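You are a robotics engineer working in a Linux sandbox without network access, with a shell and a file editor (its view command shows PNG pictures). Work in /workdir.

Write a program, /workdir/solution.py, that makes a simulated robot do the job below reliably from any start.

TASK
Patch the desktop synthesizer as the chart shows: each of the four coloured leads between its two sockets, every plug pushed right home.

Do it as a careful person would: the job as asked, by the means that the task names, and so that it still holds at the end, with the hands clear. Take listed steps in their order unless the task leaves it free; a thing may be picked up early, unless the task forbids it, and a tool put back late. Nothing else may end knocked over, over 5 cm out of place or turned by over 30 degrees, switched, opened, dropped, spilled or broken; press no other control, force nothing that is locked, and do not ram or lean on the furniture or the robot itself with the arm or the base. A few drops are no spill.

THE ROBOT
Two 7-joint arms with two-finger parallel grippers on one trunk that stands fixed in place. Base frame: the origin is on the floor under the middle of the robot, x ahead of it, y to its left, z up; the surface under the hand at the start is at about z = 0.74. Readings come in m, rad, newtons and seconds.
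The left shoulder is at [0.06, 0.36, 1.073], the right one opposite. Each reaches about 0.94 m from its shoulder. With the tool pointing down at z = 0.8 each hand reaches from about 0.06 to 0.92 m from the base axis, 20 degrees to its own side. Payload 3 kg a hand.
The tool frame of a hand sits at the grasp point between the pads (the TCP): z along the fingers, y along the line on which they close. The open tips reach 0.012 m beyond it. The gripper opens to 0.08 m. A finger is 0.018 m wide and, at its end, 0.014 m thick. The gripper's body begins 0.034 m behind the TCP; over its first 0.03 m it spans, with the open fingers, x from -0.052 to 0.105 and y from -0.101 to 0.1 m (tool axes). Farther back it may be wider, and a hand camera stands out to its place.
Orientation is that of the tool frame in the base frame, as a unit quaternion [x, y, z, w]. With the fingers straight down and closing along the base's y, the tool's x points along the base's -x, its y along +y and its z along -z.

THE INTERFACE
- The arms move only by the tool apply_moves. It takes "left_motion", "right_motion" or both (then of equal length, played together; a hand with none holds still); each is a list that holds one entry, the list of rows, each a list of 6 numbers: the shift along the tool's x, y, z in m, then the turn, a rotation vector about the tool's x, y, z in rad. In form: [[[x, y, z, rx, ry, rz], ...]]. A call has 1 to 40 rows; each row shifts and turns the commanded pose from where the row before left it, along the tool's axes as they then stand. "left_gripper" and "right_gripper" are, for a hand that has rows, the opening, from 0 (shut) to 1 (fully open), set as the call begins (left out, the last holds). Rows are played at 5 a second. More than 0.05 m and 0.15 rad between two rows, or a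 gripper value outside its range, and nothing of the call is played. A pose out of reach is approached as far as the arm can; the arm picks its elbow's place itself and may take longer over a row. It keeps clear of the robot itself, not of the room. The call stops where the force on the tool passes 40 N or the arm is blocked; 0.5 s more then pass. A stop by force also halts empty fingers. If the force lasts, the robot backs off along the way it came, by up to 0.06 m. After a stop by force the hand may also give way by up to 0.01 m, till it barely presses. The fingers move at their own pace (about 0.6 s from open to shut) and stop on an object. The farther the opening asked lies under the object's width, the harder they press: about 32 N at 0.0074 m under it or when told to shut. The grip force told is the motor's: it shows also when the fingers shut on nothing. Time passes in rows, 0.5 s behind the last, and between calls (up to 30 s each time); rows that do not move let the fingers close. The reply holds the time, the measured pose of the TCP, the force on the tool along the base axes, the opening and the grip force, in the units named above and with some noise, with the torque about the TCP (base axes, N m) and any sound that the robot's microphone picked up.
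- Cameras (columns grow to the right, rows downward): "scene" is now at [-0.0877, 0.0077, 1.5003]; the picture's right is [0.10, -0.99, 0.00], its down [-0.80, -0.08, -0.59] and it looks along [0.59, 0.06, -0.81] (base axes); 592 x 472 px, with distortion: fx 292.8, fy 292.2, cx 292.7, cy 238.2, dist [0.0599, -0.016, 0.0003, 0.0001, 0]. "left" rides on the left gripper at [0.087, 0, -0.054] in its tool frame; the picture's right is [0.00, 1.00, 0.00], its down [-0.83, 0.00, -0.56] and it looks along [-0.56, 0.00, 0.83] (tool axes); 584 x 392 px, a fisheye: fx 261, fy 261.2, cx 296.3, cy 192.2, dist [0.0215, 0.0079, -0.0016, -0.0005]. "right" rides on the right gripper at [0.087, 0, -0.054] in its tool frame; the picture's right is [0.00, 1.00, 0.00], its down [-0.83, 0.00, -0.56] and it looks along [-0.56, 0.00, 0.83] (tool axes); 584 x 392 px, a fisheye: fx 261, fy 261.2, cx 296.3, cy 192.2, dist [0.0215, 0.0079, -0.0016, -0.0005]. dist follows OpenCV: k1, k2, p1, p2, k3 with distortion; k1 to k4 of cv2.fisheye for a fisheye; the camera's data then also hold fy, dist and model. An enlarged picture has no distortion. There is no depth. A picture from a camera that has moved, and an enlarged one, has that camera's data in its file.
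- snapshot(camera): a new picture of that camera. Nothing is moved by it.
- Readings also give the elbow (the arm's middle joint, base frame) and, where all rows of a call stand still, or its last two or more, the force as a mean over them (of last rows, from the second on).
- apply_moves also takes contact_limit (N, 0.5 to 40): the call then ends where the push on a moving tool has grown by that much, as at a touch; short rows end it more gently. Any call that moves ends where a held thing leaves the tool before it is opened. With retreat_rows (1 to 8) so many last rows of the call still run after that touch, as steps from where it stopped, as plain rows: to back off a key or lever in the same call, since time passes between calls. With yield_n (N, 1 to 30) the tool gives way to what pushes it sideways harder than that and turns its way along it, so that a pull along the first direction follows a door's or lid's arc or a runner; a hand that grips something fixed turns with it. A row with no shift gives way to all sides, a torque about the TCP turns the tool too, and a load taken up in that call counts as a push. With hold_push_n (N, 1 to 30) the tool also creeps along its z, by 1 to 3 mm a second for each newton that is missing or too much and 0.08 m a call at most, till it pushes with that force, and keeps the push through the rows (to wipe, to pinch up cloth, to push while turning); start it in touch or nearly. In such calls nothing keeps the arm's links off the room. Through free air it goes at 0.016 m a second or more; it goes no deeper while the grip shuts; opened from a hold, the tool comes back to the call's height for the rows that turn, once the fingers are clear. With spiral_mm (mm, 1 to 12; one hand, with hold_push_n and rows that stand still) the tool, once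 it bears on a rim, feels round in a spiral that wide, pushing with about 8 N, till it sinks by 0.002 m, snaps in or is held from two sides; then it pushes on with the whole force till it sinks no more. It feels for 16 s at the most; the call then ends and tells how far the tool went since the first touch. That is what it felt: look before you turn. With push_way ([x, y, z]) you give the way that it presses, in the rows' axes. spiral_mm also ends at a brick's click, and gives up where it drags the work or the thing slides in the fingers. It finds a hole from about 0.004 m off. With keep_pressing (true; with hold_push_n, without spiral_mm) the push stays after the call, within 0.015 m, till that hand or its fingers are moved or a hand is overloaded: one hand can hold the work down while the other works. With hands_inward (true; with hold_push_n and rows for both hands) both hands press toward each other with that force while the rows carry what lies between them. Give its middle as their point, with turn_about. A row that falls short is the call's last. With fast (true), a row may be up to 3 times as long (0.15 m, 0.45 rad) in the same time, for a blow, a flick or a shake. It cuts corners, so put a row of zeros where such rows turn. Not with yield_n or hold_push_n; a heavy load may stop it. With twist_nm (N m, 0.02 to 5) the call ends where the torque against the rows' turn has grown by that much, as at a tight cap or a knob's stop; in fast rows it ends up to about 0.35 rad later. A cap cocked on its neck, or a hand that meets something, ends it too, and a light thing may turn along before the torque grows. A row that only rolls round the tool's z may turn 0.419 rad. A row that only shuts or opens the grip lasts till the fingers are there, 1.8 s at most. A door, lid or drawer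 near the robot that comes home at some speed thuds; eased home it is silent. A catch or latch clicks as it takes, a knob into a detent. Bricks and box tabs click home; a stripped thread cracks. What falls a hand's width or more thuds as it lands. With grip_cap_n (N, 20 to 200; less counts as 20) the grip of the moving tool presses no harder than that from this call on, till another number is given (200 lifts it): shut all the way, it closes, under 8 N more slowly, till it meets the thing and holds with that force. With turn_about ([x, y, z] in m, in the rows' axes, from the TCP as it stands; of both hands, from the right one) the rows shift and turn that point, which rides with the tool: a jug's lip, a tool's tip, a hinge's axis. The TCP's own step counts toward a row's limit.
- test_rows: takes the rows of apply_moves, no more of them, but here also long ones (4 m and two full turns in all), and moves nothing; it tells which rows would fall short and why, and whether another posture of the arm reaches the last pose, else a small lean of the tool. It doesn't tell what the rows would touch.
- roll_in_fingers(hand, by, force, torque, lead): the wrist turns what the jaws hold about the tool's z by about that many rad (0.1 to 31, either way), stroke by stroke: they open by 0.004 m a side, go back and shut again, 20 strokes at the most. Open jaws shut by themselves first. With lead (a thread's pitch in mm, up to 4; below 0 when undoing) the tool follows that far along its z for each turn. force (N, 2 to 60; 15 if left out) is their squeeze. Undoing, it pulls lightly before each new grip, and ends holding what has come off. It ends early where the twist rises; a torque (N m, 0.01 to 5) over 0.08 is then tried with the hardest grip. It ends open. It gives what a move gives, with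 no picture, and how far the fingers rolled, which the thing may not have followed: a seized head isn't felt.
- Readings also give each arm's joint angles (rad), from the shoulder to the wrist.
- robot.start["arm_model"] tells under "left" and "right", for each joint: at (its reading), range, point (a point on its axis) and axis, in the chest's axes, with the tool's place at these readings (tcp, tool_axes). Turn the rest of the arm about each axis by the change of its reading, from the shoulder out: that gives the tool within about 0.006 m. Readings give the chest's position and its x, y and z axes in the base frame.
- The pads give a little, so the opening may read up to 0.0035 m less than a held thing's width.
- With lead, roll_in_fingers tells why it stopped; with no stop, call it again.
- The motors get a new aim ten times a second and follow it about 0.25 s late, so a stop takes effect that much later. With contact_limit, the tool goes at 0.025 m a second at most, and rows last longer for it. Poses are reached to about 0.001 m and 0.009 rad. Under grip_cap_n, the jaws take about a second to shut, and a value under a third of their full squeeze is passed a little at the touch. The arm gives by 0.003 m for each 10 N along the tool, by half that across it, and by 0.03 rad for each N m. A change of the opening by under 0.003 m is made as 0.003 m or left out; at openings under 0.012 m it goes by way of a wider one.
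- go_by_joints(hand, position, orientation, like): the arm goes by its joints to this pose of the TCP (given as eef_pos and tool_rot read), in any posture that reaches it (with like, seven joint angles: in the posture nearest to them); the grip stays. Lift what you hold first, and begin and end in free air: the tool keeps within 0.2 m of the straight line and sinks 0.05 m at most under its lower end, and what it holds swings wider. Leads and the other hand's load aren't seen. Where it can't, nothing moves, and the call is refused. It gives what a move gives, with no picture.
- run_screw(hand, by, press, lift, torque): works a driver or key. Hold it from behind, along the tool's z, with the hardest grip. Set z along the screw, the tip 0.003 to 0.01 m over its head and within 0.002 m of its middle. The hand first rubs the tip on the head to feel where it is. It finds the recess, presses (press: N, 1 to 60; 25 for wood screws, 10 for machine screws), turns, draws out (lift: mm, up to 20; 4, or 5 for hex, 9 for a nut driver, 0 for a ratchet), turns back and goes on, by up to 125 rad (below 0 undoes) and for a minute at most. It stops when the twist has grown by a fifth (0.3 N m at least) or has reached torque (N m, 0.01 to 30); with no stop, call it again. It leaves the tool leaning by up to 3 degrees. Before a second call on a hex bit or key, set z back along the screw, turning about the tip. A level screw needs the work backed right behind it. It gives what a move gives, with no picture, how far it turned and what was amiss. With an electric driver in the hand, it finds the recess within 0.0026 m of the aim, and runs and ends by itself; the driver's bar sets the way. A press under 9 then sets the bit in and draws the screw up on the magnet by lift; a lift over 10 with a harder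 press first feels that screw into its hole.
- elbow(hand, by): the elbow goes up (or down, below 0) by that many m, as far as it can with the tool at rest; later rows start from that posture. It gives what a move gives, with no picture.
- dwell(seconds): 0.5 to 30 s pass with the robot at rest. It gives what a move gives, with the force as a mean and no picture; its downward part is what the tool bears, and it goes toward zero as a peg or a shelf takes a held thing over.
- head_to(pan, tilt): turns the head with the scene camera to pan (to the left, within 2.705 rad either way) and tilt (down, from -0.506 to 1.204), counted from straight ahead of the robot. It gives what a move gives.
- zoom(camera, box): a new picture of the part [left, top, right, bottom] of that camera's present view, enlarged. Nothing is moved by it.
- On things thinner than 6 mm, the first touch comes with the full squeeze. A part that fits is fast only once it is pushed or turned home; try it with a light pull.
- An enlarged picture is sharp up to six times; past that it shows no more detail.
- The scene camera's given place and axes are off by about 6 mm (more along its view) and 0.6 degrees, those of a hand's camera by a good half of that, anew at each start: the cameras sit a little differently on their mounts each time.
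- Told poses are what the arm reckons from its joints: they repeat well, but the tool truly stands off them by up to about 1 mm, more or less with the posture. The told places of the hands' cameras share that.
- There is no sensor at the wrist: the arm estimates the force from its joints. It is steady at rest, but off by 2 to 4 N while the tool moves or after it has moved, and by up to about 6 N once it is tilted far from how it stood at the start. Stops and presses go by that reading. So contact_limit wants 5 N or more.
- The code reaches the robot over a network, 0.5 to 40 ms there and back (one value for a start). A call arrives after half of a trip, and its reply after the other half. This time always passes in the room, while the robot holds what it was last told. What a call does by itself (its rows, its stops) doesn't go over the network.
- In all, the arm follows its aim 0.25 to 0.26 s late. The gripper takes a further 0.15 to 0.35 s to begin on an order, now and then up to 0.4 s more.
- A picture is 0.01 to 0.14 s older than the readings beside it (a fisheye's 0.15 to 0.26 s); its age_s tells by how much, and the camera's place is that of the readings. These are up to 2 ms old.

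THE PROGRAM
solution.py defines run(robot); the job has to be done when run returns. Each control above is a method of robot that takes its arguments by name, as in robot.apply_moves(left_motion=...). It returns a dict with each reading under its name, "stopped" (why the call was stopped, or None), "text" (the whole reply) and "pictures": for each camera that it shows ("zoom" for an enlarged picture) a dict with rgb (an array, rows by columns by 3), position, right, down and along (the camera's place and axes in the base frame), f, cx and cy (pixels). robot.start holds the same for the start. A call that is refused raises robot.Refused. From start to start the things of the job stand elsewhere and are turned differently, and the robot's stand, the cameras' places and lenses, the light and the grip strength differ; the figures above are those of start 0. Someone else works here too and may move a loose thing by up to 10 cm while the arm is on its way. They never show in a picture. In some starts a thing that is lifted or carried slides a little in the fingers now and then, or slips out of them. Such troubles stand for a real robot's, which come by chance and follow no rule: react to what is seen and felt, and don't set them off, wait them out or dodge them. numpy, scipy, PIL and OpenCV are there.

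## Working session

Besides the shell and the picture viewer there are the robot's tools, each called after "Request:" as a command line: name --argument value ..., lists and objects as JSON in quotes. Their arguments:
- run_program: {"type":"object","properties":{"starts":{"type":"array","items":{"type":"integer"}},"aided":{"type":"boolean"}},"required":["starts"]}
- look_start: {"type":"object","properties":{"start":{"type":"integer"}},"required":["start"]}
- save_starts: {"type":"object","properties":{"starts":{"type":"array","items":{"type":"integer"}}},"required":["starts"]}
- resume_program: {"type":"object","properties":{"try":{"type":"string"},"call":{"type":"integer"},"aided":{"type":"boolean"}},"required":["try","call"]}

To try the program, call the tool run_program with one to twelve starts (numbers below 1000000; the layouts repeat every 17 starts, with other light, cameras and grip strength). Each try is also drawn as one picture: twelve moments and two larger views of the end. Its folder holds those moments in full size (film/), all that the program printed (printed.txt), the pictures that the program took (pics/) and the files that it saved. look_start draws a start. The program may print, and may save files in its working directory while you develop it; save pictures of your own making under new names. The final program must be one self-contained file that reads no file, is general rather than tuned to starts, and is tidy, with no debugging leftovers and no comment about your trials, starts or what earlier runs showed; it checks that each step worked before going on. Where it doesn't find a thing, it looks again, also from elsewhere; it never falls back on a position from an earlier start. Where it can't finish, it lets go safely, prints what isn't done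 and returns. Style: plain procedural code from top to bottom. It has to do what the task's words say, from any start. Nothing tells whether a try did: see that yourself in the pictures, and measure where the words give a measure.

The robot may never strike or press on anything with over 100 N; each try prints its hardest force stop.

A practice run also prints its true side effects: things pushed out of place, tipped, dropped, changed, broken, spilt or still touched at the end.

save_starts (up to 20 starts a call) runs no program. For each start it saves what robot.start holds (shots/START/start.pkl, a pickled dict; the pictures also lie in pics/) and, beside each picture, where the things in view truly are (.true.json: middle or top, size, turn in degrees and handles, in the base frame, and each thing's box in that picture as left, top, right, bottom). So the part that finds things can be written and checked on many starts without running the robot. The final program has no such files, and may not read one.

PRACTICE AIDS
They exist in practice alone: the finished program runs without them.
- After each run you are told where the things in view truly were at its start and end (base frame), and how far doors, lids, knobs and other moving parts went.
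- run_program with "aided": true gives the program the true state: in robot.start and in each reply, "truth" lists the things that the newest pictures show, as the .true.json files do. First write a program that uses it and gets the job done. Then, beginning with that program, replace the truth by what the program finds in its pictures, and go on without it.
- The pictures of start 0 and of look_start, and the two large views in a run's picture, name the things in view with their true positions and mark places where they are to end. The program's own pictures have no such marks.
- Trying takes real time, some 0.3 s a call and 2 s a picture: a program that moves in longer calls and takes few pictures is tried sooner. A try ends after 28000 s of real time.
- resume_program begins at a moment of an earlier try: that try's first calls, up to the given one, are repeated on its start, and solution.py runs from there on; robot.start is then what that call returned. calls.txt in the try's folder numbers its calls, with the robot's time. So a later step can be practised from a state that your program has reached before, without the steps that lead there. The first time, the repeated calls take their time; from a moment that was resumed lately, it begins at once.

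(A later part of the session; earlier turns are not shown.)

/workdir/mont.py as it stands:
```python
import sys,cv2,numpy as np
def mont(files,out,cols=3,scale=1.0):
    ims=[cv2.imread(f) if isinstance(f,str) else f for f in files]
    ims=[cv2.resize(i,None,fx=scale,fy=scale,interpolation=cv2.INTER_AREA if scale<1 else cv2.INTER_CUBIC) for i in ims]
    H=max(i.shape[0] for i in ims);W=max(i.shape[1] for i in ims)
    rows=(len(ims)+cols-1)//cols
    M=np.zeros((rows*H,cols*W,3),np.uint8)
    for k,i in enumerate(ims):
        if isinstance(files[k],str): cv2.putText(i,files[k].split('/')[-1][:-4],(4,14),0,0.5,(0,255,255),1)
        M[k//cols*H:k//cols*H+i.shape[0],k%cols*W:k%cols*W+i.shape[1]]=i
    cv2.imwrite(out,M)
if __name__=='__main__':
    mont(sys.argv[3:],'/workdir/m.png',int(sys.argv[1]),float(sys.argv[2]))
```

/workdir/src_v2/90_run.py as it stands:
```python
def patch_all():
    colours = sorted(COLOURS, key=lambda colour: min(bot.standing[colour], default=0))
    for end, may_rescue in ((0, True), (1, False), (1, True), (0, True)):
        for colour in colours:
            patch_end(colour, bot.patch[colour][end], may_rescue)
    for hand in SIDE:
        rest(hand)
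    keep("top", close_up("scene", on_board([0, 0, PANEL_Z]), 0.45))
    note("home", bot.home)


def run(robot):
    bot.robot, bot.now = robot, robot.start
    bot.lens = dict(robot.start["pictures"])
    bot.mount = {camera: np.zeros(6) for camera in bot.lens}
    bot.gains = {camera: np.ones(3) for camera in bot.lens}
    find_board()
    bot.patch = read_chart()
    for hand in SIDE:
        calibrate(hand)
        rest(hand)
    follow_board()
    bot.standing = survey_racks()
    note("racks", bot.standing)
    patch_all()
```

```bash
cd /workdir && cat src/30_see.py src/35_chart.py
```

```text
# ---------------------------------------------------------------- cameras

def remount(view, mount):
    """The view with its camera shifted and turned on its mount."""
    axes = np.column_stack([view["right"], view["down"], view["along"]])
    return dict(view, eye=view["position"] + axes @ mount[:3], axes=axes @ turn(mount[3:]))


def settle():
    """Pictures lag behind the readings, so the arms must have stood still for a moment."""
    bot.now = bot.robot.dwell(seconds=0.6)


def developed(camera, picture):
    """A picture with the camera's true place and true colours, and with the hand that it shows."""
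    rgb = (picture["rgb"] * bot.gains[camera]).astype(np.float32)
    hand = None if camera == "scene" else (*tool(camera), gap(camera))
    return remount(dict(picture, rgb=rgb, hand=hand, masks={}), bot.mount[camera])


def snapshot(camera):
    settle()
    bot.lens[camera] = bot.robot.snapshot(camera=camera)["pictures"][camera]
    return developed(camera, bot.lens[camera])


def project(view, points):
    """Base frame to pixels."""
    x, y, z = np.moveaxis((np.asarray(points) - view["eye"]) @ view["axes"], -1, 0)
    if view.get("model") == "fisheye":
        off_axis = np.hypot(x, y) + 1e-12
        angle = np.arctan2(off_axis, z)
        scale = angle * np.polyval(np.r_[view["dist"][3::-1], 1], angle ** 2) / off_axis
    else:
        scale = 1 / np.maximum(z, 1e-3)
        if view.get("model") == "radial":
            spread = np.minimum((x * x + y * y) * scale ** 2, 3.0)
            scale = scale * (1 + view["dist"][0] * spread + view["dist"][1] * spread ** 2)
    return np.stack([view["cx"] + view["f"] * x * scale, view["cy"] + view.get("fy", view["f"]) * y * scale], -1)


def close_up(camera, point, radius):
    """An enlarged picture of what lies within radius of the point."""
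    settle()
    view = bot.lens[camera]
    if camera != "scene":
        place, rot = tool(camera)
        view = dict(view, eye=place + rot @ CAMERA_PLACE, axes=rot @ CAMERA_AXES)
    else:
        view = remount(view, bot.mount[camera])
    size = np.array(view["rgb"].shape[1::-1])
    half = np.clip(view["f"] * radius / np.linalg.norm(point - view["eye"]), 45, size[1] / 2 - 1)
    middle = np.clip(project(view, point), half, size - half - 1)
    box = [int(edge) for edge in np.r_[middle - half, middle + half]]
    return developed(camera, bot.robot.zoom(camera=camera, box=box)["pictures"]["zoom"])


def sample(image, pixels):
    pixels = np.asarray(pixels, np.float32)
    return cv2.remap(image, pixels[..., 0], pixels[..., 1], cv2.INTER_LINEAR)


def grey(view):
    return view["rgb"].mean(axis=2)


def level_grid(middle, half_u, half_v, pitch, yaw=0.0):
    """Points of a level plane, rows along u and columns along v."""
    count_u, count_v = round(half_u / pitch), round(half_v / pitch)
    u, v = np.mgrid[-count_u:count_u + 1, -count_v:count_v + 1] * pitch
    return np.stack([u, v, 0 * u], -1) @ turn([0, 0, yaw]).T + middle


def tint(rgb, colour):
    """How surely each pixel has a lead's colour, from 0 to 1."""
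    hue, saturation, value = np.moveaxis(cv2.cvtColor(rgb, cv2.COLOR_RGB2HSV), -1, 0)
    middle, tolerance, least = COLOURS[colour]
    off = np.abs((hue - middle + 180) % 360 - 180)
    return (np.clip((tolerance - off) / 6 + 0.5, 0, 1) * np.clip((saturation - least) / 0.2 + 0.5, 0, 1)
            * np.clip((value - 12) / 16, 0, 1)).astype(np.float32)


def mask(view, colour):
    if colour not in view["masks"]:
        view["masks"][colour] = tint(cv2.GaussianBlur(view["rgb"], (0, 0), 0.7), colour)
    return view["masks"][colour]


def balance_white(camera, view):
    """Take the camera's colour cast out, by the bare part of the panel."""
    bare = on_board(level_grid([-0.025, 0, PANEL_Z], 0.02, 0.12, 0.004))
    colour = np.median(sample(view["rgb"], project(view, bare)), axis=(0, 1))
    bot.gains[camera] = bot.gains[camera] * PANEL_COLOUR * colour[1] / colour


# ---------------------------------------------------------------- finding the board

def panel_pattern(pitch):
    """The synthesizer from above: a pale panel with a dark stripe and dark knobs."""
    u, v, _ = np.moveaxis(level_grid(np.zeros(3), 0.114, 0.18, pitch), -1, 0)
    pattern = np.where((abs(u) < 0.1) & (abs(v) < 0.16), 1.0, 0.3)
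    pattern[(u > 0.028) & (u < 0.095) & (abs(v) < 0.155)] = 0.15
    for knob in KNOBS:
        pattern[np.hypot(u - knob[0], v - knob[1]) < 0.011] = 0.2
    return cv2.GaussianBlur(pattern.astype(np.float32), (0, 0), 1.0)


def match_panel(view, near, slack, swing):
    """The board's rough place within slack and swing of a guess, from one wide view; None if it doesn't show."""
    pitch, best = 0.003, (0.6, None)
    pattern, image = panel_pattern(pitch), grey(view)
    for yaw in near[2] + np.arange(-swing, swing, 0.0175):
        grid = level_grid([near[0], near[1], PANEL_Z], 0.114 + slack, 0.18 + slack, pitch, yaw)
        scores = cv2.matchTemplate(sample(image, project(view, grid)), pattern, cv2.TM_CCOEFF_NORMED)
        _, score, _, (column, row) = cv2.minMaxLoc(scores)
        if score > best[0]:
            x, y, _ = grid[row + pattern.shape[0] // 2, column + pattern.shape[1] // 2]
            best = (score, np.array([x, y, yaw, near[3]]))
    note("match_panel", *best)
    return best[1]


def find_ring(view, socket, near, slack):
    """Where an empty socket's grey ring lies within slack of a point, or None."""
    pitch = 0.00025
    radius = np.linalg.norm(level_grid(np.zeros(3), 0.0115, 0.0115, pitch), axis=-1)
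    pattern = np.select([radius < 0.0036, radius < 0.0088], [0.1, 0.55], 0.15 if socket < 5 else 0.85)
    pattern = cv2.GaussianBlur(pattern.astype(np.float32), (0, 0), 1.5)
    grid = level_grid(near, 0.0115 + slack, 0.0115 + slack, pitch)
    scores = cv2.matchTemplate(sample(grey(view), project(view, grid)), pattern, cv2.TM_CCOEFF_NORMED)
    _, score, _, (column, row) = cv2.minMaxLoc(scores)
    if score < 0.85 or not (0 < row < len(scores) - 1 and 0 < column < len(scores) - 1):
        return None
    before, after = scores[[row - 1, row], [column, column - 1]], scores[[row + 1, row], [column, column + 1]]
    fine = 0.5 * (before - after) / (before + after - 2 * score - 1e-9)
    return grid[row + len(pattern) // 2, column + len(pattern) // 2] + np.r_[fine * pitch, 0]


def sight_sockets(view, slack):
    """The empty sockets that show in a view: their numbers and their pixels."""
    rings = {k: find_ring(view, k, point, slack) for k, point in enumerate(on_board(SOCKETS))}
    seen = [k for k, ring in rings.items() if ring is not None]
    return seen, np.array([project(view, rings[k]) for k in seen]).reshape(-1, 2)


def fit_board(sightings, hand=None):
    """Fit the board's place to sighted sockets and, if a hand is named, its camera's mount too."""
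    def misses(x):
        out = [(project(remount(view, x[4:]) if hand else view, on_board(SOCKETS[seen], bot.board + x[:4])) - pixels)
               .ravel() / view["f"] / 0.0006 for view, seen, pixels in sightings]
        return np.concatenate(out + [x / freedom])

    if not any(seen for _, seen, _ in sightings):
        return False
    freedom = np.array([1, 1, 1, 0.002, 0.004, 0.004, 0.008, 0.007, 0.007, 0.007] if hand else [1, 1, 0.004, 1e-5])
    fit = least_squares(misses, np.zeros(len(freedom)), loss="soft_l1", x_scale=0.001)
    error = np.median(abs(fit.fun[:-len(freedom)]))
    note("fit_board", hand, [len(s[1]) for s in sightings], fit.x * 1000, error)
    if error > (2.5 if hand else 6):
        return False
    bot.board = bot.board + fit.x[:4]
    if hand:
        bot.mount[hand], bot.rise[hand] = fit.x[4:], bot.board[3]
    return True


def find_board():
    """Find the synthesizer with the head's camera, turning the head if it doesn't show."""
    for hand in SIDE:
        rest(hand)
    for pan, tilt in ((0.0, 0.72), (0.3, 0.65), (-0.3, 0.65), (0.0, 0.9)):
        bot.now = bot.robot.head_to(pan=pan, tilt=tilt)
        view = snapshot("scene")
        board = match_panel(view, [0.7, 0.0, 0.0, bot.board[3]], 0.33, 0.7)
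        if board is not None:
            bot.board = board
            balance_white("scene", view)
            return
    raise Trouble("the synthesizer is nowhere to be seen")


def calibrate(hand):
    """Look at the sockets from several sides, to learn how the hand's camera sits and where the board is."""
    for _ in range(2):
        sightings, bot.board[3] = [], 0.0
        for u, v, z, yaw, lean in ((-0.04, 0.06, 0.95, 0.0, 0.0), (-0.05, 0.03, 0.93, 0.9, 0.0),
                                   (-0.05, 0.16, 0.97, -0.3, -0.3), (-0.04, 0.03, 0.93, -1.1, 0.0),
                                   (-0.07, 0.02, 0.90, -0.3, 0.3)):
            place = within_reach(hand, on_board([u, v * SIDE[hand], z]), 0.75 + 0.2 * min(lean, 0))
            go(hand, place, pointing(bot.board[2] + yaw * SIDE[hand], lean), opening=FULL_GAP, within=0.02)
            view = snapshot(hand)
            if not sightings:
                closer = match_panel(view, bot.board, 0.05, 0.1)
                bot.board = bot.board if closer is None else closer
            sightings.append((view, *sight_sockets(view, 0.015)))
        if sum(len(seen) >= 4 for _, seen, _ in sightings) >= 4 and fit_board(sightings, hand):
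            balance_white(hand, sightings[2][0])
            return
        find_board()
    raise Trouble(f"the {hand} camera does not show the sockets")


def follow_board(hand):
    """Look whether the board is still where it was, and take its new place if it is not."""
    use(hand)
    for back in (0.05, 0.2):
        approach(hand, within_reach(hand, on_board([-back, 0.05 * SIDE[hand], 0.98]), 0.75), pointing(bot.board[2]))
        view = snapshot(hand)
        board = match_panel(view, bot.board, 0.12, 0.35)
        if board is not None:
            if np.linalg.norm(board[:2] - bot.board[:2]) > 0.012 or abs(board[2] - bot.board[2]) > 0.05:
                bot.board = board
            fit_board([(view, *sight_sockets(view, 0.015))])
            return
    raise Trouble("the synthesizer is no longer where it was")


# ---------------------------------------------------------------- reading the chart

def dark_bars(view):
    """The corners (from the top left, clockwise) of each wide dark bar on a pale ground."""
    image = cv2.GaussianBlur(view["rgb"], (0, 0), 1.0).max(axis=2)
    dark = (image < 0.42 * np.percentile(image, 90)).astype(np.uint8)
    for contour in cv2.findContours(dark, cv2.RETR_LIST, cv2.CHAIN_APPROX_SIMPLE)[0]:
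        if cv2.contourArea(contour) < 1000:
            continue
        solid = cv2.drawContours(np.zeros_like(dark), [contour], -1, 1, cv2.FILLED)
        inside = cv2.findNonZero(cv2.morphologyEx(solid, cv2.MORPH_OPEN, np.ones((5, 5))))
        if inside is None:
            continue
        hull = cv2.convexHull(inside)[:, 0].astype(np.float32)
        corners = hull[[np.argmax(hull @ way) for way in ([-1, -1], [1, -1], [1, 1], [-1, 1])]]
        width, height = np.linalg.norm(corners[1] - corners[0]), np.linalg.norm(corners[3] - corners[0])
        if height > 15 and 2.5 < width / height < 7 and cv2.contourArea(corners) > 0.93 * cv2.contourArea(hull):
            yield corners


def chart_in(view):
    """The two sockets of each colour, from the dots on the chart's drawing of the panel; None if unclear."""
    dots = np.column_stack([(0.155 - SOCKETS[:, 1]) / 0.31, (0.095 - SOCKETS[:, 0]) / 0.067])
    spot = level_grid(np.zeros(3), 0.003, 0.003, 0.001)[..., :2].reshape(-1, 2) / [0.31, 0.067]
    for corners in dark_bars(view):
        warp = cv2.getPerspectiveTransform(np.float32([[0, 0], [1, 0], [1, 1], [0, 1]]), corners)
        shown = sample(view["rgb"], cv2.perspectiveTransform(dots[:, None] + spot, warp))
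        patch = {colour: [int(k) for k in np.flatnonzero(tint(shown, colour).mean(axis=1) > 0.4)] for colour in COLOURS}
        if all(len(pair) == 2 and pair[0] < 5 <= pair[1] for pair in patch.values()):
            return patch
    return None


def read_chart():
    """Read the chart that stands behind the synthesizer, looking round if it isn't legible at once."""
    for u, v, radius in ((0.3, 0, 0.24), (0.3, 0.15, 0.22), (0.3, -0.15, 0.22), (0.3, 0, 0.15), (0.25, 0, 0.36)):
        point = on_board([u, v, 0.89])
        bot.now = bot.robot.head_to(pan=float(np.arctan2(point[1], point[0])), tilt=0.55)
        snapshot("scene")
        patch = chart_in(close_up("scene", point, radius))
        if patch:
            return patch
    raise Trouble("the chart cannot be read")
```

```bash
cd /workdir && cat src/40_plug.py src/45_look.py
```

```text
# ---------------------------------------------------------------- finding a plug

def plug_outline(place, rot, eye):
    """Points on the coloured outline of a plug as seen from the eye, and the way out from them (plug frame)."""
    eye = (eye - place) @ rot
    parts = [(np.zeros(3), UP, BODY_L, BODY_R), (ARM_Z * UP, np.array([-1.0, 0, 0]), ARM_L, ARM_R)]
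    points, outwards = [], []
    for (base, axis, length, radius), other in zip(parts, parts[::-1]):
        along = (eye - base) @ axis
        toward = eye - base - along * axis
        grazing = np.arccos(min(radius / np.linalg.norm(toward), 1.0))
        round_about = lambda angles: (np.outer(np.cos(angles), unit(toward))
                                      + np.outer(np.sin(angles), np.cross(axis, unit(toward))))
        depths = np.arange(0.0015, length - 0.001, 0.0015)
        outward = [np.repeat(round_about([grazing, -grazing]), len(depths), axis=0)]
        edge = [base + np.outer(np.tile(depths, 2), axis) + radius * outward[0]]
        for end, cap, cap_shows in ((base, -axis, along < 0), (base + length * axis, axis, along > length)):
            angles = np.arange(-np.pi, np.pi, 0.0015 / radius)
            normals = round_about(angles[(abs(angles) < grazing) != cap_shows])
            rim = end - BEVEL * cap + (radius - BEVEL) * normals
            out = unit(np.cross(np.cross(axis, normals), rim - eye))
            outward.append(out * np.sign((out * (normals + cap)).sum(axis=1, keepdims=True)))
            edge.append(rim + BEVEL * outward[-1])
        edge, outward = np.vstack(edge), np.vstack(outward)
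        sight = (edge + 0.0005 * outward)[:, None] + unit(edge - eye)[:, None] * steps(0.03, 0.001)[:, None]
        depth = (sight - other[0]) @ other[1]
        aside = np.linalg.norm(sight - other[0] - depth[..., None] * other[1], axis=-1)
        free = ~((depth > 0) & (depth < other[2]) & (aside < other[3])).any(axis=1)
        points.append(edge[free])
        outwards.append(outward[free])
    return np.vstack(points), np.vstack(outwards)


def agreement(view, colour, place, rot, shifts, probe, pin_weight):
    """For each shift of a plug, how much of its head's outline and of its pin's two sides lies on edges."""
    def either_side(image, points, outward):
        return [sample(image, project(view, (points + side * outward) @ rot.T + place + shifts[:, None]))
                for side in (-probe, probe)]

    inner, outer = either_side(mask(view, colour), *plug_outline(place, rot, view["eye"]))
    score = (inner - outer).mean(axis=1)
    if pin_weight:
        across = np.tile([[1], [-1]], (16, 1)) * unit(np.cross(UP, (view["eye"] - place) @ rot))
        along = np.outer(np.linspace(BODY_L + 0.002, PLUG_L - 0.004, 32), UP)
        inner, outer = either_side(view["rgb"], along + PIN_R * across, across / 2)
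        contrast = abs(inner - outer).sum(axis=2) / (inner + outer + 20).sum(axis=2)
        score += pin_weight * np.minimum(contrast / 0.1, 1).mean(axis=1)
    return score


def best_fit(views, colour, point, rots, shifts, probe, pin_weight=0.0):
    """Of all these axes and shifts of a plug whose head has its middle at the point, the one that the views show.

    Gives the head's middle, the axes and the score.
    """
    scores = np.array([np.mean([agreement(view, colour, point - HEAD_Z * rot[:, 2], rot, shifts, probe, pin_weight)
                                for view in views], axis=0) for rot in rots])
    which, where = np.unravel_index(np.argmax(scores), scores.shape)
    return point + shifts[where], rots[which], scores[which, where]


def closer_fit(views, colour, point, rot, freedom, pin_weight=0.0):
    """Improve a fit in ever smaller steps; freedom marks the plug's axes along and about which it may move."""
    shifts = spread(*[steps(2 * free, 1) for free in freedom[:3]])
    turns = np.vstack([np.zeros(3)] + [way * axis for axis in np.eye(3)[np.array(freedom[3:]) > 0] for way in (1, -1)])
    for step in (0.001, 0.001, 0.0005, 0.0005, 0.0005, 0.00025, 0.00025):
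        point, rot, score = best_fit(views, colour, point, rot @ turn(turns * step * 70), shifts @ rot.T * step,
                                     0.0004 + step, pin_weight)
    return point, rot, score


def standing_plug(views, colour, foot, sway):
    """A plug whose pin is in the hole at the foot point, its head within a few times sway of the hole's axis.

    Gives its head's middle, its yaw and how far it stands proud, or None.
    """
    around = foot + HEAD_Z * UP + spread(*[steps(0.012, 0.004)] * 3)
    if min(sample(mask(view, colour), project(view, around[:, None])).mean() for view in views) < 0.04:
        return None
    shifts = spread(steps(4 * sway, 0.002), steps(4 * sway, 0.002), np.arange(0, 0.027, 0.002))
    allowed = lambda shift: np.linalg.norm(shift[..., :2], axis=-1) <= sway * (2.5 + shift[..., 2] / 0.01)
    rots = [pointing(yaw) for yaw in steps(np.pi, np.pi / 12)[1:]]
    point, rot, _ = best_fit(views, colour, foot + HEAD_Z * UP, rots, shifts[allowed(shifts)], 0.0016)
    point, rot, score = closer_fit(views, colour, point, rot, [sway > 0, sway > 0, 1, 0, 0, 1])
    off = point - foot - HEAD_Z * UP
    note("standing", colour, off * 1000, heading(rot), score)
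    return (point, heading(rot), off[2]) if score > 0.45 and off[2] > -0.006 and allowed(0.7 * off) else None


def thickest(views, colour, points):
    """The point at which two or more views show a lump of the colour as thick as a plug's head, or None."""
    shares = []
    for view in views:
        blur = 0.004 * view["f"] / np.linalg.norm(points.mean(axis=0) - view["eye"])
        image = cv2.GaussianBlur(mask(view, colour), (0, 0), blur)
        shares.append(ndimage.map_coordinates(image, project(view, points).T[::-1], order=1))
    shares = np.sort(shares, axis=0)
    best = np.argmax(shares[-2] + shares.mean(axis=0))
    note("thickest", colour, to_board(points[best]), shares[:, best])
    return points[best] if shares[-2, best] > 0.5 else None


def loose_plug(views, colour, points):
    """A plug that lies or hangs in any attitude among these points: its head's middle, its axes and the fit's score."""
    point = thickest(views, colour, points)
    if point is None:
        return None, None, 0.0
    rots = np.array([pointing(2.4 * k, np.arcsin(k / 75)) for k in range(-75, 76)])
    arms = point - rots[:, None, :, 0] * np.linspace(0.01, 0.02, 6)[:, None]
    covered = np.mean([sample(mask(view, colour), project(view, arms)).mean(axis=1) for view in views], axis=0)
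    rots = [rot @ turn([spin, 0, 0]) for rot in rots[np.argsort(-covered)[:18]] for spin in steps(np.pi, np.pi / 9)[1:]]
    point, rot, _ = best_fit(views, colour, point, rots, spread(*[steps(0.005, 0.0025)] * 3), 0.002, 0.7)
    for _ in range(2):
        point, rot, score = closer_fit(views, colour, point, rot, np.ones(6), 0.7)
    note("loose", to_board(point), rot[:, 2], -rot[:, 0], score)
    return point, rot, score
# ---------------------------------------------------------------- looking where the plugs are

def look_from(hand, place, swings, points, radius):
    """For each point, close views of it with the tool at one place but turned this way and that."""
    use(hand)
    views = []
    for swing in swings:
        approach(hand, within_reach(hand, place, 0.78), pointing(bot.board[2] + swing), 0.06)
        views.append([close_up(hand, point, radius) for point in points])
    return list(zip(*views))


def look_at(hand, colour, place):
    """Look for a plug that stands in a socket or a rack's hole, from other sides too if it doesn't show at once."""
    foot = on_board(PLACES[place])
    for height, swings in ((0.075, (0.45, -0.45)), (0.1, (1.0, 0.0)), (0.1, (0.0, -1.0))):
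        views, = look_from(hand, foot + height * UP, swings, [foot + 0.018 * UP], 0.045)
        keep("hole", list(views), colour, foot)
        plug = standing_plug(views, colour, foot, 0.002)
        if plug or (place < len(SOCKETS) and any(find_ring(view, place, foot, 0.006) is not None for view in views)):
            return plug
    return None


def survey_racks():
    """The holes of the racks in which the plugs of each colour stand."""
    found = {colour: [] for colour in COLOURS}
    for hand in SIDE:
        holes = [place for place in range(len(SOCKETS), len(PLACES)) if PLACES[place, 1] * SIDE[hand] > 0]
        middle = on_board(PLACES[holes].mean(axis=0))
        views, = look_from(hand, middle + 0.13 * UP, (0.4, -0.4), [middle], 0.13)
        keep("rack", list(views), hand, bot.board)
        for colour in COLOURS:
            found[colour] += [place for place in holes if standing_plug(views, colour, on_board(PLACES[place]), 0.002)]
    return found


def take_stock(colour):
    """Look again where a lead's plugs stand."""
    follow_board(nearer_hand(bot.board))
    bot.standing[colour] = survey_racks()[colour]
    for socket in bot.patch[colour]:
        if look_at(nearer_hand(on_board(SOCKETS[socket])), colour, socket):
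            bot.standing[colour].append(socket)
        else:
            bot.home.discard(socket)
    note("stock", colour, bot.standing[colour], bot.home)


def look_over():
    """Look once more at the plugs that were pushed home, and strike off those that don't show as home."""
    for hand in SIDE:
        plugs = [(colour, socket) for colour, pair in bot.patch.items() for socket in pair
                 if socket in bot.home and SOCKETS[socket, 1] * SIDE[hand] > 0]
        feet = [on_board(SOCKETS[socket]) for _, socket in plugs]
        shown = look_from(hand, on_board([0.01, 0.06 * SIDE[hand], 0.92]), (0.45, -0.45), feet, 0.045)
        for (colour, socket), foot, views in zip(plugs, feet, shown):
            keep("last", list(views), colour, foot)
            plug = standing_plug(views, colour, foot, 0.002)
            if plug is None or plug[2] > HOME_SLACK:
                bot.home.discard(socket)


def lying_plugs(colour):
    """Where the plugs of a lead lie that stand in no hole, as far as they show."""
    points = spread(np.arange(-0.36, 0.2, 0.004), steps(0.48, 0.004), np.arange(MAT_Z - 0.004, PANEL_Z + 0.035, 0.006))
    points = on_board(points[(abs(points[:, 0]) > 0.1) | (abs(points[:, 1]) > 0.172) | (points[:, 2] > PANEL_Z)])
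    standing = [on_board(PLACES[place]) + HEAD_Z * UP for place in bot.standing[colour]]
    views, lying = [], []
    for back in (0.0, 0.13):
        for hand in SIDE:
            use(hand)
            for u, v, yaw in ((-0.10, 0.12, 0.0), (-0.04, 0.33, -0.5), (-0.10, 0.22, 0.6)):
                rot = pointing(bot.board[2] + yaw * SIDE[hand], -0.2)
                approach(hand, on_board([u - back, v * SIDE[hand], 1.0]), rot, FULL_GAP)
                views.append(snapshot(hand))
        keep("lying", views, colour, bot.board, bot.standing)
        while len(standing + lying) < 2:
            for head in standing + lying:
                points = points[np.linalg.norm(points - head, axis=1) > 0.026]
            point = thickest(views, colour, points)
            if point is None:
                break
            lying.append(point)
        if lying:
            break
    return lying


def hanging_plug(hand, colour, near, facing):
    """Look from three sides for a plug that hangs near a point: its head's middle, its axes and the fit's score."""
    views = []
    for yaw in facing * np.array([1.35, 0.6, 1.0]):
        go(hand, near + turn(yaw * UP) @ [-0.2, 0, 0.11], pointing(yaw, 0.55), opening=FULL_GAP, within=0.02)
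        views.append(close_up(hand, near, 0.15))
    keep("hanging", views, colour, near)
    return loose_plug(views, colour, near + spread(steps(0.13, 0.003), steps(0.13, 0.003), steps(0.07, 0.003)))
```

```bash
cd /workdir && cat src/50_patch.py src/90_run.py src/dev.py build.sh
```

```text
# ---------------------------------------------------------------- holding a plug
# A hold is the middle of the plug's head in the tool's frame, and the lean of the tool at which the pin is upright.

CARRY_Z, GRIP_DEPTH, PAD_MIDDLE = 0.834, 0.006, 0.0065
LEANS = np.radians([0, 5, 10, 15, 20])


def easiest_yaw(hand, point, lean, wanted, swing):
    """The yaw nearest to the wanted one at which a hand reaches a point with this lean; None if there is none."""
    for yaw in sorted(wanted + steps(swing, 0.087), key=lambda yaw: abs(yaw - wanted)):
        if (stretch(hand, point, pointing(yaw, lean)) < FULL_STRETCH
                and WRIST_RANGE[0] < wrist_angle(hand, point, yaw) < WRIST_RANGE[1]):
            return yaw
    return None


def plan_move(hand, point, plug_yaw, socket):
    """The cost, lean and yaw with which a hand best takes a plug to a socket; None if it can't."""
    plans = []
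    for lean in LEANS:
        here = easiest_yaw(hand, point, lean, plug_yaw, 0.53)
        there = easiest_yaw(hand, on_board(SOCKETS[socket]) + BODY_L * UP, lean, bot.board[2], 1.05)
        if here is not None and there is not None:
            plans.append((lean + abs(here - plug_yaw) + 0.3 * abs(there - bot.board[2]), lean, here))
    return min(plans, default=None)


def must_hold(hand):
    if not holds(hand):
        raise Trouble(f"the plug slipped out of the {hand} hand")


def grip(hand, point, plug_rot, lean):
    """Come down along a plug's axis and shut the fingers on its head. Gives the hold."""
    rot = plug_rot @ turn([0, -lean, 0])
    place = point + (GRIP_DEPTH - HEAD_Z) * plug_rot[:, 2] - PAD_MIDDLE * rot[:, 2]
    approach(hand, place - 0.03 * plug_rot[:, 2], rot, GRIP_GAP)
    if not go(hand, place, rot, step=0.008, within=0.0008, contact_limit=10):
        raise Trouble("something is in the way of the fingers")
    fingers(hand, 0.0)
    if not 0.012 < gap(hand) < 0.0175:
        fingers(hand, GRIP_GAP)
        raise Trouble("the fingers did not close on the plug's head")
    place, rot = tool(hand)
    return (point - place) @ rot * [1, 0, 1], lean


def clear_sides(hand, point, yaw):
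    """Pass the open fingers along both sides of a standing plug, to push away what lies against it."""
    rot = pointing(yaw)
    approach(hand, point + rot @ [0.03, 0, -0.04], rot, 0.028)
    go(hand, point + rot @ [0.03, 0, -0.006], rot, step=0.008, contact_limit=8)
    shift(hand, rot @ [-0.05, 0, 0], step=0.008, contact_limit=12)
    shift(hand, 0.04 * UP)


def pick(colour, place, sockets):
    """Draw a plug out of where it stands, with a hand that can take it to its socket. Gives the hand and the hold."""
    foot = on_board(PLACES[place])
    hand = max(SIDE, key=lambda hand: SIDE[hand] * PLACES[place, 1]) if place >= len(SOCKETS) else nearer_hand(foot)
    for attempt in range(3):
        plug = look_at(hand, colour, place)
        if plug is None:
            raise Trouble(f"no {colour} plug stands where one was seen")
        point, yaw, proud = plug
        plan = plan_move(hand, point, yaw, sockets[hand])
        note("plan", colour, NAMES[sockets[hand]], hand, plan)
        if plan is None:
            hand = OTHER[hand]
            continue
        axis = unit(point - foot + 0.008 * UP) if proud > 0.005 else UP
        try:
            held = grip(hand, point, turn(np.cross(UP, axis)) @ pointing(plan[2]), plan[1])
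        except Trouble as trouble:
            note("TROUBLE", trouble)
            shift(hand, 0.04 * UP)
            clear_sides(hand, point, yaw)
            continue
        bot.home.discard(place)
        bot.standing[colour].remove(place)
        shift(hand, (0.045 - proud) * axis, step=0.015)
        must_hold(hand)
        return hand, held
    raise Trouble(f"the {colour} plug cannot be taken")


def holding(hand, held):
    """The middle of the held plug's head and its axes in the base frame."""
    place, rot = tool(hand)
    return place + rot @ held[0], rot @ turn([0, held[1], 0])


def tip(hand, held):
    point, rot = holding(hand, held)
    return point + TIP_Z * rot[:, 2]


def tip_at(held, point, yaw):
    """The tool's pose that puts the held plug's tip on the point, with the pin as upright as the hand may lean."""
    rot = pointing(yaw, np.clip(held[1], -0.6, 0.5))
    return point - rot @ (held[0] + TIP_Z * turn([0, held[1], 0])[:, 2]), rot


def socket_yaw(hand, held, socket):
    yaw = easiest_yaw(hand, on_board(SOCKETS[socket]) + BODY_L * UP, np.clip(held[1], -0.6, 0.5), bot.board[2], np.pi)
    if yaw is None:
        raise Trouble(f"the {hand} hand cannot reach {NAMES[socket]} as it holds the plug")
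    return yaw


def carry(hand, held, socket):
    """Bring the held plug over a socket, by way of the strip between the two rows."""
    goal, yaw = SOCKETS[socket], socket_yaw(hand, held, socket)
    lane, side = max(goal[0], 0.02), np.clip(to_board(tip(hand, held))[1], -0.2, 0.2)
    place, rot = tool(hand)
    way = [(place + max(0, CARRY_Z - tip(hand, held)[2]) * UP, rot)]
    way += [tip_at(held, on_board([u, v, CARRY_Z]), yaw)
            for u, v in ((lane, side), (lane, goal[1] + 0.2 * side), goal[:2])]
    arrived = travel(hand, way, step=0.025)
    must_hold(hand)
    if not arrived:
        raise Trouble(f"the plug did not get to {NAMES[socket]}")


# ---------------------------------------------------------------- plugging in

def watching_pose(hand, point, plug_yaw):
    """A pose from which a hand's camera sees a plug at this point and yaw from the side, past what the hand holds."""
    wanted = -1.13 * SIDE[hand]
    for yaw in sorted(steps(2.0, 0.087), key=lambda yaw: abs(yaw - wanted)):
        pose = point + turn(yaw * UP) @ [-0.17, 0.045 * SIDE[hand] * holds(hand), 0.09], pointing(yaw, 0.58)
        if abs(np.sin(yaw - plug_yaw)) > 0.75 and stretch(hand, *pose) < FULL_STRETCH:
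            return pose
    raise Trouble(f"the {hand} hand cannot look at the plug from the side")


def two_views(hand, held, socket):
    """The held plug over its socket, through its own hand's camera and from the side through the other's."""
    view = snapshot(hand)
    seen, pixels = sight_sockets(view, 0.008)
    fit_board([(view, seen, pixels)])
    mouth, watcher = on_board(SOCKETS[socket]), OTHER[hand]
    go(watcher, *watching_pose(watcher, mouth + 0.035 * UP, heading(tool(hand)[1])), within=0.01,
       opening=None if holds(watcher) else 0.06)
    own, side = (close_up(camera, tip(hand, held) + 0.012 * UP, 0.055) for camera in (hand, watcher))
    ring = find_ring(side, socket, mouth, 0.009)
    if ring is not None:
        side["eye"] = side["eye"] + mouth - ring
    keep("side", side, own, held, tool(hand), socket, bot.board, seen, ring)
    return own, side, bool(seen) or ring is not None


def measure_hold(hand, colour, held, views):
    """How the plug sits in the fingers now; it may have slid or turned."""
    point, rot = holding(hand, held)
    rots = [rot @ turn([0, pitch, 0]) for pitch in steps(2.4, 0.08)]
    shifts = spread(steps(0.011, 0.001), [0], steps(0.009, 0.001)) @ rot.T
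    point, rot, _ = best_fit(views, colour, point, rots, shifts, 0.0012, 0.6)
    point, rot, score = closer_fit(views, colour, point, rot, [1, 1, 1, 0, 1, 1], 0.8)
    place, tool_rot = tool(hand)
    seen = (point - place) @ tool_rot, np.arctan2(*(rot[:, 2] @ tool_rot)[[0, 2]])
    note("hold", (seen[0] - held[0]) * 1000, np.degrees([held[1], seen[1]]), (tip(hand, seen) - tip(hand, held)) @ rot * 1000, score)
    return seen if score > 0.7 else held


def cord_across(views, mouth):
    """If a cord runs over a socket: its nearest point and the way to push it off. Else None."""
    points = spread(steps(0.03, 0.0015), steps(0.03, 0.0015), np.arange(0.002, 0.026, 0.002))
    filled = np.max([np.min([sample(mask(view, colour), project(view, mouth + points[:, None]))[:, 0]
                             for view in views], axis=0) for colour in COLOURS], axis=0) > 0.5
    points = points[filled] * [1, 1, 0]
    away = np.linalg.norm(points, axis=1)
    if np.sum(away < BODY_R + 0.002) < 4:
        return None
    near = points[away < away.min() + 0.008]
    along = np.linalg.svd(near - near.mean(axis=0), full_matrices=False)[2][0]
    way = np.cross(UP, along)
    side = near.mean(axis=0) @ way
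    way *= np.sign(side if abs(side) > 0.004 else points[away < 0.028].mean(axis=0) @ way) or 1
    note("cord", near.mean(axis=0) * 1000, way, len(near))
    return mouth + near.mean(axis=0), way


def sweep(hand, held, yaw, mouth, cord, way):
    """Push a cord aside with the held plug's pin."""
    first, last = cord - 0.011 * way, mouth + 0.03 * way
    go(hand, *tip_at(held, first + 0.012 * UP, yaw))
    travel(hand, [tip_at(held, point + 0.0015 * UP, yaw) for point in (first, last)], step=0.005, contact_limit=7)
    shift(hand, 0.025 * UP - 0.003 * way, step=0.01)


def enter(hand, held, yaw, point):
    """Lower the pin onto a point; tells whether it found a hole there."""
    depth = lambda: point[2] - tip(hand, held)[2]
    go(hand, *tip_at(held, point + 0.004 * UP, yaw), step=0.012, within=0.0006, contact_limit=10)
    if not go(hand, *tip_at(held, point - 0.010 * UP, yaw), step=0.002, contact_limit=7) and depth() < 0.006:
        note("touched", depth() * 1000)
        push_down(hand, 9, rows=6, yield_n=3)
        note("eased", (tip(hand, held) - point) * 1000, bot.now[hand + "_ft_force"])
    must_hold(hand)
    if depth() < 0.006:
        shift(hand, (depth() + 0.004) * UP)
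    return depth() > 0.006


def plug_in(hand, colour, held, socket):
    """Take the held plug to a socket, put it in and push it home."""
    misses, followed = 0, False
    carry(hand, held, socket)
    for attempt in range(8):
        yaw = socket_yaw(hand, held, socket)
        go(hand, *tip_at(held, on_board(SOCKETS[socket]) + 0.013 * UP, yaw), step=0.012, contact_limit=10)
        *views, sighted = two_views(hand, held, socket)
        must_hold(hand)
        was, held, mouth = held, measure_hold(hand, colour, held, views), on_board(SOCKETS[socket])
        if not -0.7 < held[1] < 0.65:
            raise Trouble("the plug has turned too far in the fingers")
        if not sighted and not followed:
            follow_board(hand)
            carry(hand, held, socket)
            followed = True
            continue
        if abs(held[1] - was[1]) > 0.12:
            continue
        cord = cord_across(views, mouth)
        if cord and attempt < 6:
            sweep(hand, held, yaw, mouth, *cord)
            continue
        angles = np.arange(6 if misses else 0) * np.pi / 3
        spots = [mouth] + [mouth + 0.0022 * turn(angle * UP)[:, 0] for angle in angles]
        if not any(enter(hand, held, yaw, spot) for spot in spots):
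            misses += 1
            continue
        snapped = held[1] < 0.39 and any(push_down(hand, 30, rows=14, yield_n=3) for _ in range(2))
        note("pushed", snapped, (tip(hand, held) - mouth) * 1000, bot.now[hand + "_ft_force"])
        if snapped or held[1] >= 0.39 or attempt > 3:
            withdraw(hand)
            bot.standing[colour].append(socket)
            view = close_up(hand, mouth + 0.012 * UP, 0.04)
            keep("seated", view, colour, mouth)
            plug = standing_plug([view], colour, mouth, 0)
            if snapped and plug and plug[2] < HOME_SLACK:
                bot.home.add(socket)
            return
        shift(hand, (mouth[2] + 0.013 - tip(hand, held)[2]) * UP, step=0.012)
        must_hold(hand)
    raise Trouble(f"the {colour} plug does not go into {NAMES[socket]}")


def press_home(colour, socket):
    """Press on a plug that stands in its socket with the shut fingers; tells whether it is home then."""
    hand = nearer_hand(on_board(SOCKETS[socket]))
    for presses in (2, 1, 0):
        plug = look_at(hand, colour, socket)
        if plug is None:
            raise Trouble(f"the {colour} plug is not in {NAMES[socket]}")
        if not presses or (presses == 1 and plug[2] < HOME_SLACK):
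            return plug[2] < HOME_SLACK
        top = on_board(SOCKETS[socket]) + (BODY_L + plug[2]) * UP
        yaw = bearing(hand, top)
        rot = pointing(yaw, next((lean for lean in LEANS if stretch(hand, top, pointing(yaw, lean)) < FULL_STRETCH), 0))
        approach(hand, top + 0.008 * UP - 0.012 * rot[:, 2], rot, 0.0)
        shift(hand, -0.012 * UP, step=0.003, contact_limit=7)
        push_down(hand, 30, rows=16)
        withdraw(hand)


# ---------------------------------------------------------------- fetching a plug that lies loose

HANDOVER, HIGH_REACH = np.array([0.52, 0.13, 0.96]), 0.61


def take_lying(colour, lying):
    """Pinch one of the lying plugs anyhow, as a handle to lift the lead by. Gives the hand."""
    for near in sorted(lying, key=lambda point: -point[2]):
        hand = nearer_hand(near)
        views, = look_from(hand, np.r_[near[:2], 0.89], (0.8, 0.0, -0.8), [near], 0.06)
        keep("loose", list(views), colour, near)
        point, rot, score = loose_plug(views, colour, near + spread(*[steps(0.014, 0.002)] * 3))
        for axis, along in ((rot[:, 2], 0.021), (-rot[:, 0], 0.019), (rot[:, 2], 0.0)) if score > 0.6 else ():
            target, yaw = point + along * axis, np.arctan2(axis[1], axis[0])
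            yaw = min(yaw, yaw + np.pi, key=lambda yaw: abs(wrist_angle(hand, target, yaw) + 0.4))
            if abs(axis[2]) > 0.75 or stretch(hand, target, pointing(yaw)) > FULL_STRETCH + 0.01:
                continue
            approach(hand, target + 0.035 * UP, pointing(yaw), 0.028)
            if not go(hand, target + 0.005 * UP, pointing(yaw), step=0.004, contact_limit=7):
                shift(hand, 0.001 * UP)
            if tool(hand)[0][2] < target[2] + 0.011:
                fingers(hand, 0.0)
                shift(hand, 0.04 * UP, contact_limit=12)
                note("pinched", gap(hand))
                if holds(hand):
                    return hand
            withdraw(hand)
    raise Trouble(f"no lying {colour} plug can be taken")


def hoist(hand, lying):
    """Raise the held end of a lead over its lying plug until that hangs free."""
    rot = pointing(bot.board[2])
    above = within_reach(hand, np.r_[lying[:2] + 0.05 * rot[:2, 0], HANDOVER[2] + HANG_L], HIGH_REACH)
    shift(hand, max(0, 0.93 - tool(hand)[0][2]) * UP, step=0.02, contact_limit=12)
    raised = travel(hand, [(np.r_[above[:2], 1.0], rot), (above, rot)], within=0.02, contact_limit=12)
    must_hold(hand)
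    if not raised:
        raise Trouble("the lead is caught")


def take_hanging(holder, colour, socket):
    """Turn the hanging plug's head to the free hand, which takes it. Gives that hand's hold."""
    hand, yaw = OTHER[holder], heading(tool(holder)[1])
    spot, facing = HANDOVER * [1, SIDE[holder], 1], 1.6 * SIDE[holder]
    offset = 0.04 * turn(yaw * UP)[:, 0] - HANG_L * UP
    plan = plan_move(hand, spot, bot.board[2], socket)
    for _ in range(6):
        go(holder, within_reach(holder, spot - offset, HIGH_REACH), pointing(yaw), step=0.012, within=0.02)
        bot.now = bot.robot.dwell(seconds=12)
        must_hold(holder)
        point, rot, score = hanging_plug(hand, colour, tool(holder)[0] + offset, facing)
        swing = 0.8
        if score > 0.6:
            offset = point - tool(holder)[0]
            swing = wrap(facing - np.arctan2(rot[1, 2], rot[0, 2]))
        if score > 0.9 and abs(swing) < 0.5 and np.linalg.norm(point - spot) < 0.09 and point[2] > spot[2] - 0.03:
            try:
                return grip(hand, point, rot, plan[1] if plan else LEANS[-1])
            except Trouble as trouble:
                note("TROUBLE", trouble)
                shift(hand, -0.08 * rot[:, 2])
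        shift(hand, turn(facing * UP) @ [-0.08, 0, 0], within=0.02)
        angle = wrist_angle(holder, spot, yaw + swing)
        swing -= SIDE[holder] * (angle - np.clip(angle, *WRIST_RANGE))
        yaw, offset = yaw + swing, turn(swing * UP) @ offset
    raise Trouble(f"the hanging {colour} plug cannot be taken")


def rescue(colour):
    """Patch a lead with a plug that lies loose: lifted by its other end it hangs, and the free hand can take it."""
    shares = [dict(zip(SIDE, pair)) for pair in (bot.patch[colour], bot.patch[colour][::-1])]
    sockets = min(shares, key=lambda share: max(reach(hand, on_board(SOCKETS[share[hand]])) for hand in SIDE))
    lying = lying_plugs(colour)
    for place, foot in enumerate(on_board(PLACES)):
        if any(np.linalg.norm(point - foot - HEAD_Z * UP) < 0.014 for point in lying):
            if look_at(nearer_hand(foot), colour, place):
                bot.standing[colour].append(place)
                return
    if bot.standing[colour]:
        holder, held = pick(colour, bot.standing[colour][0], sockets)
    else:
        holder, held = take_lying(colour, lying), None
    hand, place = OTHER[holder], tool(holder)[0]
    try:
        hoist(holder, max(lying, key=lambda point: np.linalg.norm(point - place), default=place))
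        other_held = take_hanging(holder, colour, sockets[hand])
        mouth, yaw = on_board(SOCKETS[sockets[hand]]), socket_yaw(hand, other_held, sockets[hand])
        go_together({holder: watching_pose(holder, mouth + 0.14 * UP, yaw),
                     hand: tip_at(other_held, mouth + [-0.06, 0.02 * SIDE[hand], 0.09], yaw)})
        use(hand)
        plug_in(hand, colour, other_held, sockets[hand])
    finally:
        let_go(hand)
        if held is not None and holds(holder):
            use(holder)
            plug_in(holder, colour, held, sockets[holder])
        let_go(holder)


# ---------------------------------------------------------------- the job

def let_go(hand):
    """Set down what a hand holds and take the hand away."""
    if holds(hand):
        place, rot = tool(hand)
        go(hand, np.r_[place[:2], np.clip(place[2], 0.88, 0.93)], pointing(heading(rot)), within=0.02)
        shift(hand, -0.18 * UP, contact_limit=7)
        withdraw(hand)
    rest(hand)


def patch_end(colour, socket, may_rescue):
    """Get a plug of this colour home in the socket, from wherever the lead's plugs are."""
    unsure = False
    for _ in range(6):
        try:
            if unsure:
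                take_stock(colour)
            standing, unsure = bot.standing[colour], False
            if socket in bot.home or (len(standing) < 2 and not may_rescue):
                return
            if len(standing) < 2:
                rescue(colour)
            elif socket in standing and press_home(colour, socket):
                bot.home.add(socket)
            else:
                source = socket if socket in standing else max(set(standing) - bot.home)
                hand, held = pick(colour, source, dict.fromkeys(SIDE, socket))
                plug_in(hand, colour, held, socket)
        except Trouble as trouble:
            note("TROUBLE", trouble)
            unsure = True
            for hand in SIDE:
                let_go(hand)
            keep("top", close_up("scene", on_board([0, 0, PANEL_Z]), 0.45))
            note("lies", [(to_board(t["centre"]), t["tilt"]) for t in _truth[0] or [] if t["name"] == colour + " angled plug"])


def patch_all():
    """Outputs first, then inputs, the inner leads before the outer; so the cords keep off the sockets still wanted."""
    colours = sorted(COLOURS, key=lambda colour: min(bot.standing[colour], default=0))
    for end, may_rescue in ((0, True), (1, False), (1, True), (0, True)):
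        for colour in colours:
            patch_end(colour, bot.patch[colour][end], may_rescue)
    for _ in range(2):
        before = set(bot.home)
        look_over()
        note("looked over", before - bot.home)
        if bot.home == before:
            break
        for colour in colours:
            for socket in before & set(bot.patch[colour]):
                patch_end(colour, socket, True)


def run(robot):
    bot.robot, bot.now = robot, robot.start
    bot.lens = dict(robot.start["pictures"])
    bot.mount = {camera: np.zeros(6) for camera in bot.lens}
    bot.gains = {camera: np.ones(3) for camera in bot.lens}
    try:
        find_board()
        bot.patch = read_chart()
        for hand in SIDE:
            calibrate(hand)
            rest(hand)
        bot.standing = survey_racks()
        note("racks", bot.standing)
        patch_all()
    except (Trouble, robot.Refused) as trouble:
        print("Stopped:", trouble)
    for hand in SIDE:
        let_go(hand)
    keep("top", close_up("scene", on_board([0, 0, PANEL_Z]), 0.45))
    undone = [f"{colour} in {NAMES[socket]}" for colour, pair in bot.patch.items() for socket in pair
              if socket not in bot.home]
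    print("Not done:", ", ".join(undone) or "any of the patch") if undone or not bot.patch else print("Patched.")


# ---- development only
import pickle as _pickle, time as _time
np.set_printoptions(precision=3, suppress=True, linewidth=200)
_count = [0]
_kept = [0]
def note(*a):
    f = lambda x: round(float(x), 3) if isinstance(x, (float, np.floating)) else tuple(map(f, x)) if isinstance(x, tuple) else x
    print(f"[{_count[0]}]", *map(f, a), flush=True, file=open("log.txt", "a"))
def keep(tag, *a):
    _kept[0] += 1
    def small(x):
        if isinstance(x, dict) and "rgb" in x: return dict(x, rgb=x["rgb"].clip(0, 255).round().astype(np.uint8), masks={})
        if isinstance(x, list): return [small(y) for y in x]
        return x
    a = tuple(small(x) for x in a)
    _pickle.dump((a, _truth[0]), open(f"k{_count[0]:03d}_{tag}.pkl", "wb"))
_truth = [None]
class _Rec:
    def __init__(s, r):
        s.r = r; s.start = r.start; s.Refused = r.Refused; _truth[0] = r.start.get("truth")
    def __getattr__(s, name):
        def call(**k):
            _count[0] += 1
            out = getattr(s.r, name)(**k)
            if out.get("pictures") and "truth" in out: _truth[0] = out["truth"]
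            line = name
            if name == "apply_moves":
                h = "left" if "left_motion" in k else "right"
                heard = [l for l in out["text"].split("\n") if l.startswith("heard")]
                line = f"{h} n={len(k[h+'_motion'][0])} {({a: b for a, b in k.items() if 'motion' not in a})} -> t={out['time']} {out[h+'_eef_pos']} F={out[h+'_ft_force']} T={out[h+'_ft_torque']} gap={out[h+'_finger_gap']} q={out[h+'_joint angles']} {heard or ''} {(out['stopped'] or '')[:110]}"
            open("trace.txt", "a").write(f"{_count[0]} {line}\n")
            _pickle.dump((_count[0], dict(vars(bot), robot=None, now=None, lens=None)), open(f"state.pkl", "ab"))
            return out
        return call
_run = run
def run(robot):
    t = _time.time()
    try:
        _run(_Rec(robot))
    finally:
        note("real time", _time.time() - t)


def _restore(robot, folder, call):
    import json, glob
    f = open(f"/workdir/runs/{folder}/state.pkl", "rb")
    try:
        while True:
            n, st = _pickle.load(f)
            if n > call: break
            state = st
    except EOFError:
        pass
    vars(bot).update(state)
    bot.robot, bot.now, bot.lens = robot, robot.start, {}
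    for cam in ("scene", "left", "right"):
        p = sorted(glob.glob(f"/workdir/runs/{folder}/pics/*_{cam}.json"))[-1]
        v = {k: np.array(x) if isinstance(x, list) else x for k, x in json.load(open(p)).items()}
        v["rgb"] = cv2.imread(p[:-4] + "png")
        bot.lens[cam] = v
    settle()
#!/bin/bash
cd /workdir; cat src/[0-9]*.py src/dev.py $1 > solution.py; python3 -m pyflakes solution.py 2>/dev/null; python3 -m py_compile solution.py
```

```bash
cd /workdir && ls runs | tail -40 && ls runs/024_start6 | head -30 && cat ed.py off.py show.py lg.sh
```

```text
014_start1
014_start2
014_start3
015_start0
015_start1
015_start3
016_start0
017_start0
018_start1
018_start2
018_start3
018_start4
019_start10
019_start11
019_start12
019_start13
019_start15
019_start16
019_start5
019_start6
019_start7
019_start9
020_start1
020_start11
020_start13
020_start2
020_start3
020_start6
021_start2
022_start8
023_start13
023_start14
023_start2
023_start3
023_start6
023_start8
024_start13
024_start14
024_start6
024_start8
calls.txt
film
film.png
k048_rack.pkl
k055_rack.pkl
k062_hole.pkl
k076_side.pkl
k084_seated.pkl
k091_hole.pkl
k1000_hole.pkl
k1008_hole.pkl
k1014_hole.pkl
k1020_top.pkl
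k1030_rack.pkl
k1037_rack.pkl
k1044_hole.pkl
k104_side.pkl
k1050_hole.pkl
k1057_hole.pkl
k1064_hole.pkl
k1070_hole.pkl
k1076_top.pkl
k1086_rack.pkl
k1093_rack.pkl
k1100_hole.pkl
k1106_hole.pkl
k1113_hole.pkl
k111_seated.pkl
k1120_hole.pkl
k1126_hole.pkl
def sub(p,a,b,cnt=1):
    s=open(p).read(); assert s.count(a)>=1,(p,a); open(p,'w').write(s.replace(a,b) if cnt==0 else s.replace(a,b,cnt))
def between(p,a,b,new):
    s=open(p).read(); i=s.index(a); j=s.index(b,i) if b else len(s); open(p,'w').write(s[:i]+new+s[j:])
H,M,C,P,L,Q,R=['src/'+n+'.py' for n in '10_head 20_move 30_see 40_plug 45_look 50_patch 90_run'.split()]
# offline helpers
import json,cv2,numpy as np,pickle,glob,os,sys
import solution as S
from solution import *
def load(p):
    p=p[:-4] if p.endswith('.png') else p
    j=json.load(open(p+'.json')); v={k:(np.array(x) if isinstance(x,list) else x) for k,x in j.items()}
    v['rgb']=cv2.imread(p+'.png')[...,::-1].copy()
    v['rgb']=v['rgb'].astype(np.float32); v['masks']={}; v['hand']=None
    return remount(v,np.zeros(6))
def save(p,rgb): cv2.imwrite(p,np.ascontiguousarray(rgb[...,::-1]))
def states(folder):
    f=open(folder+'/state.pkl','rb'); out={}
    try:
        while True: n,s=pickle.load(f); out[n]=s
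    except EOFError: return out
def kept(f):
    a,t=pickle.load(open(f,'rb'))
    def big(x):
        if isinstance(x,dict) and 'rgb' in x: return dict(x,rgb=x['rgb'].astype(np.float32),masks={},hand=x.get('hand'))
        return [big(y) for y in x] if isinstance(x,list) else x
    return [big(x) for x in a],t
# show.py run tags cols scale [sel]
from off import *
from mont import mont
run,tag,cols,scale=sys.argv[1],sys.argv[2],int(sys.argv[3]),float(sys.argv[4])
fs=sorted(sum([glob.glob(f'runs/{r}/k*_{t}.pkl') for r in run.split(',') for t in tag.split(',')],[]),key=lambda f:(f.split("/k")[0],int(f.split("/k")[1].split("_")[0])))
if len(sys.argv)>5: fs=eval(f'fs[{sys.argv[5]}]')
ims=[]
for f in fs:
    a,truth=pickle.load(open(f,'rb'))
    vs=[]
    for x in a:
        for y in (x if isinstance(x,list) else [x]):
            if isinstance(y,dict) and 'rgb' in y: vs.append(y)
    for v in vs:
        im=v['rgb'][...,::-1].copy(); cv2.putText(im,f.split('/')[1][:3]+f.split('start')[1][:-4],(4,24),0,0.8,(0,255,255),2); ims.append(im)
mont(ims,'m.png',cols,scale)
#!/bin/bash
# lg.sh RUN : filtered log
awk '!/fit_board|match_panel/ && !(/\] standing / && $NF+0<0.3)' runs/$1/log.txt | cut -c1-190
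```

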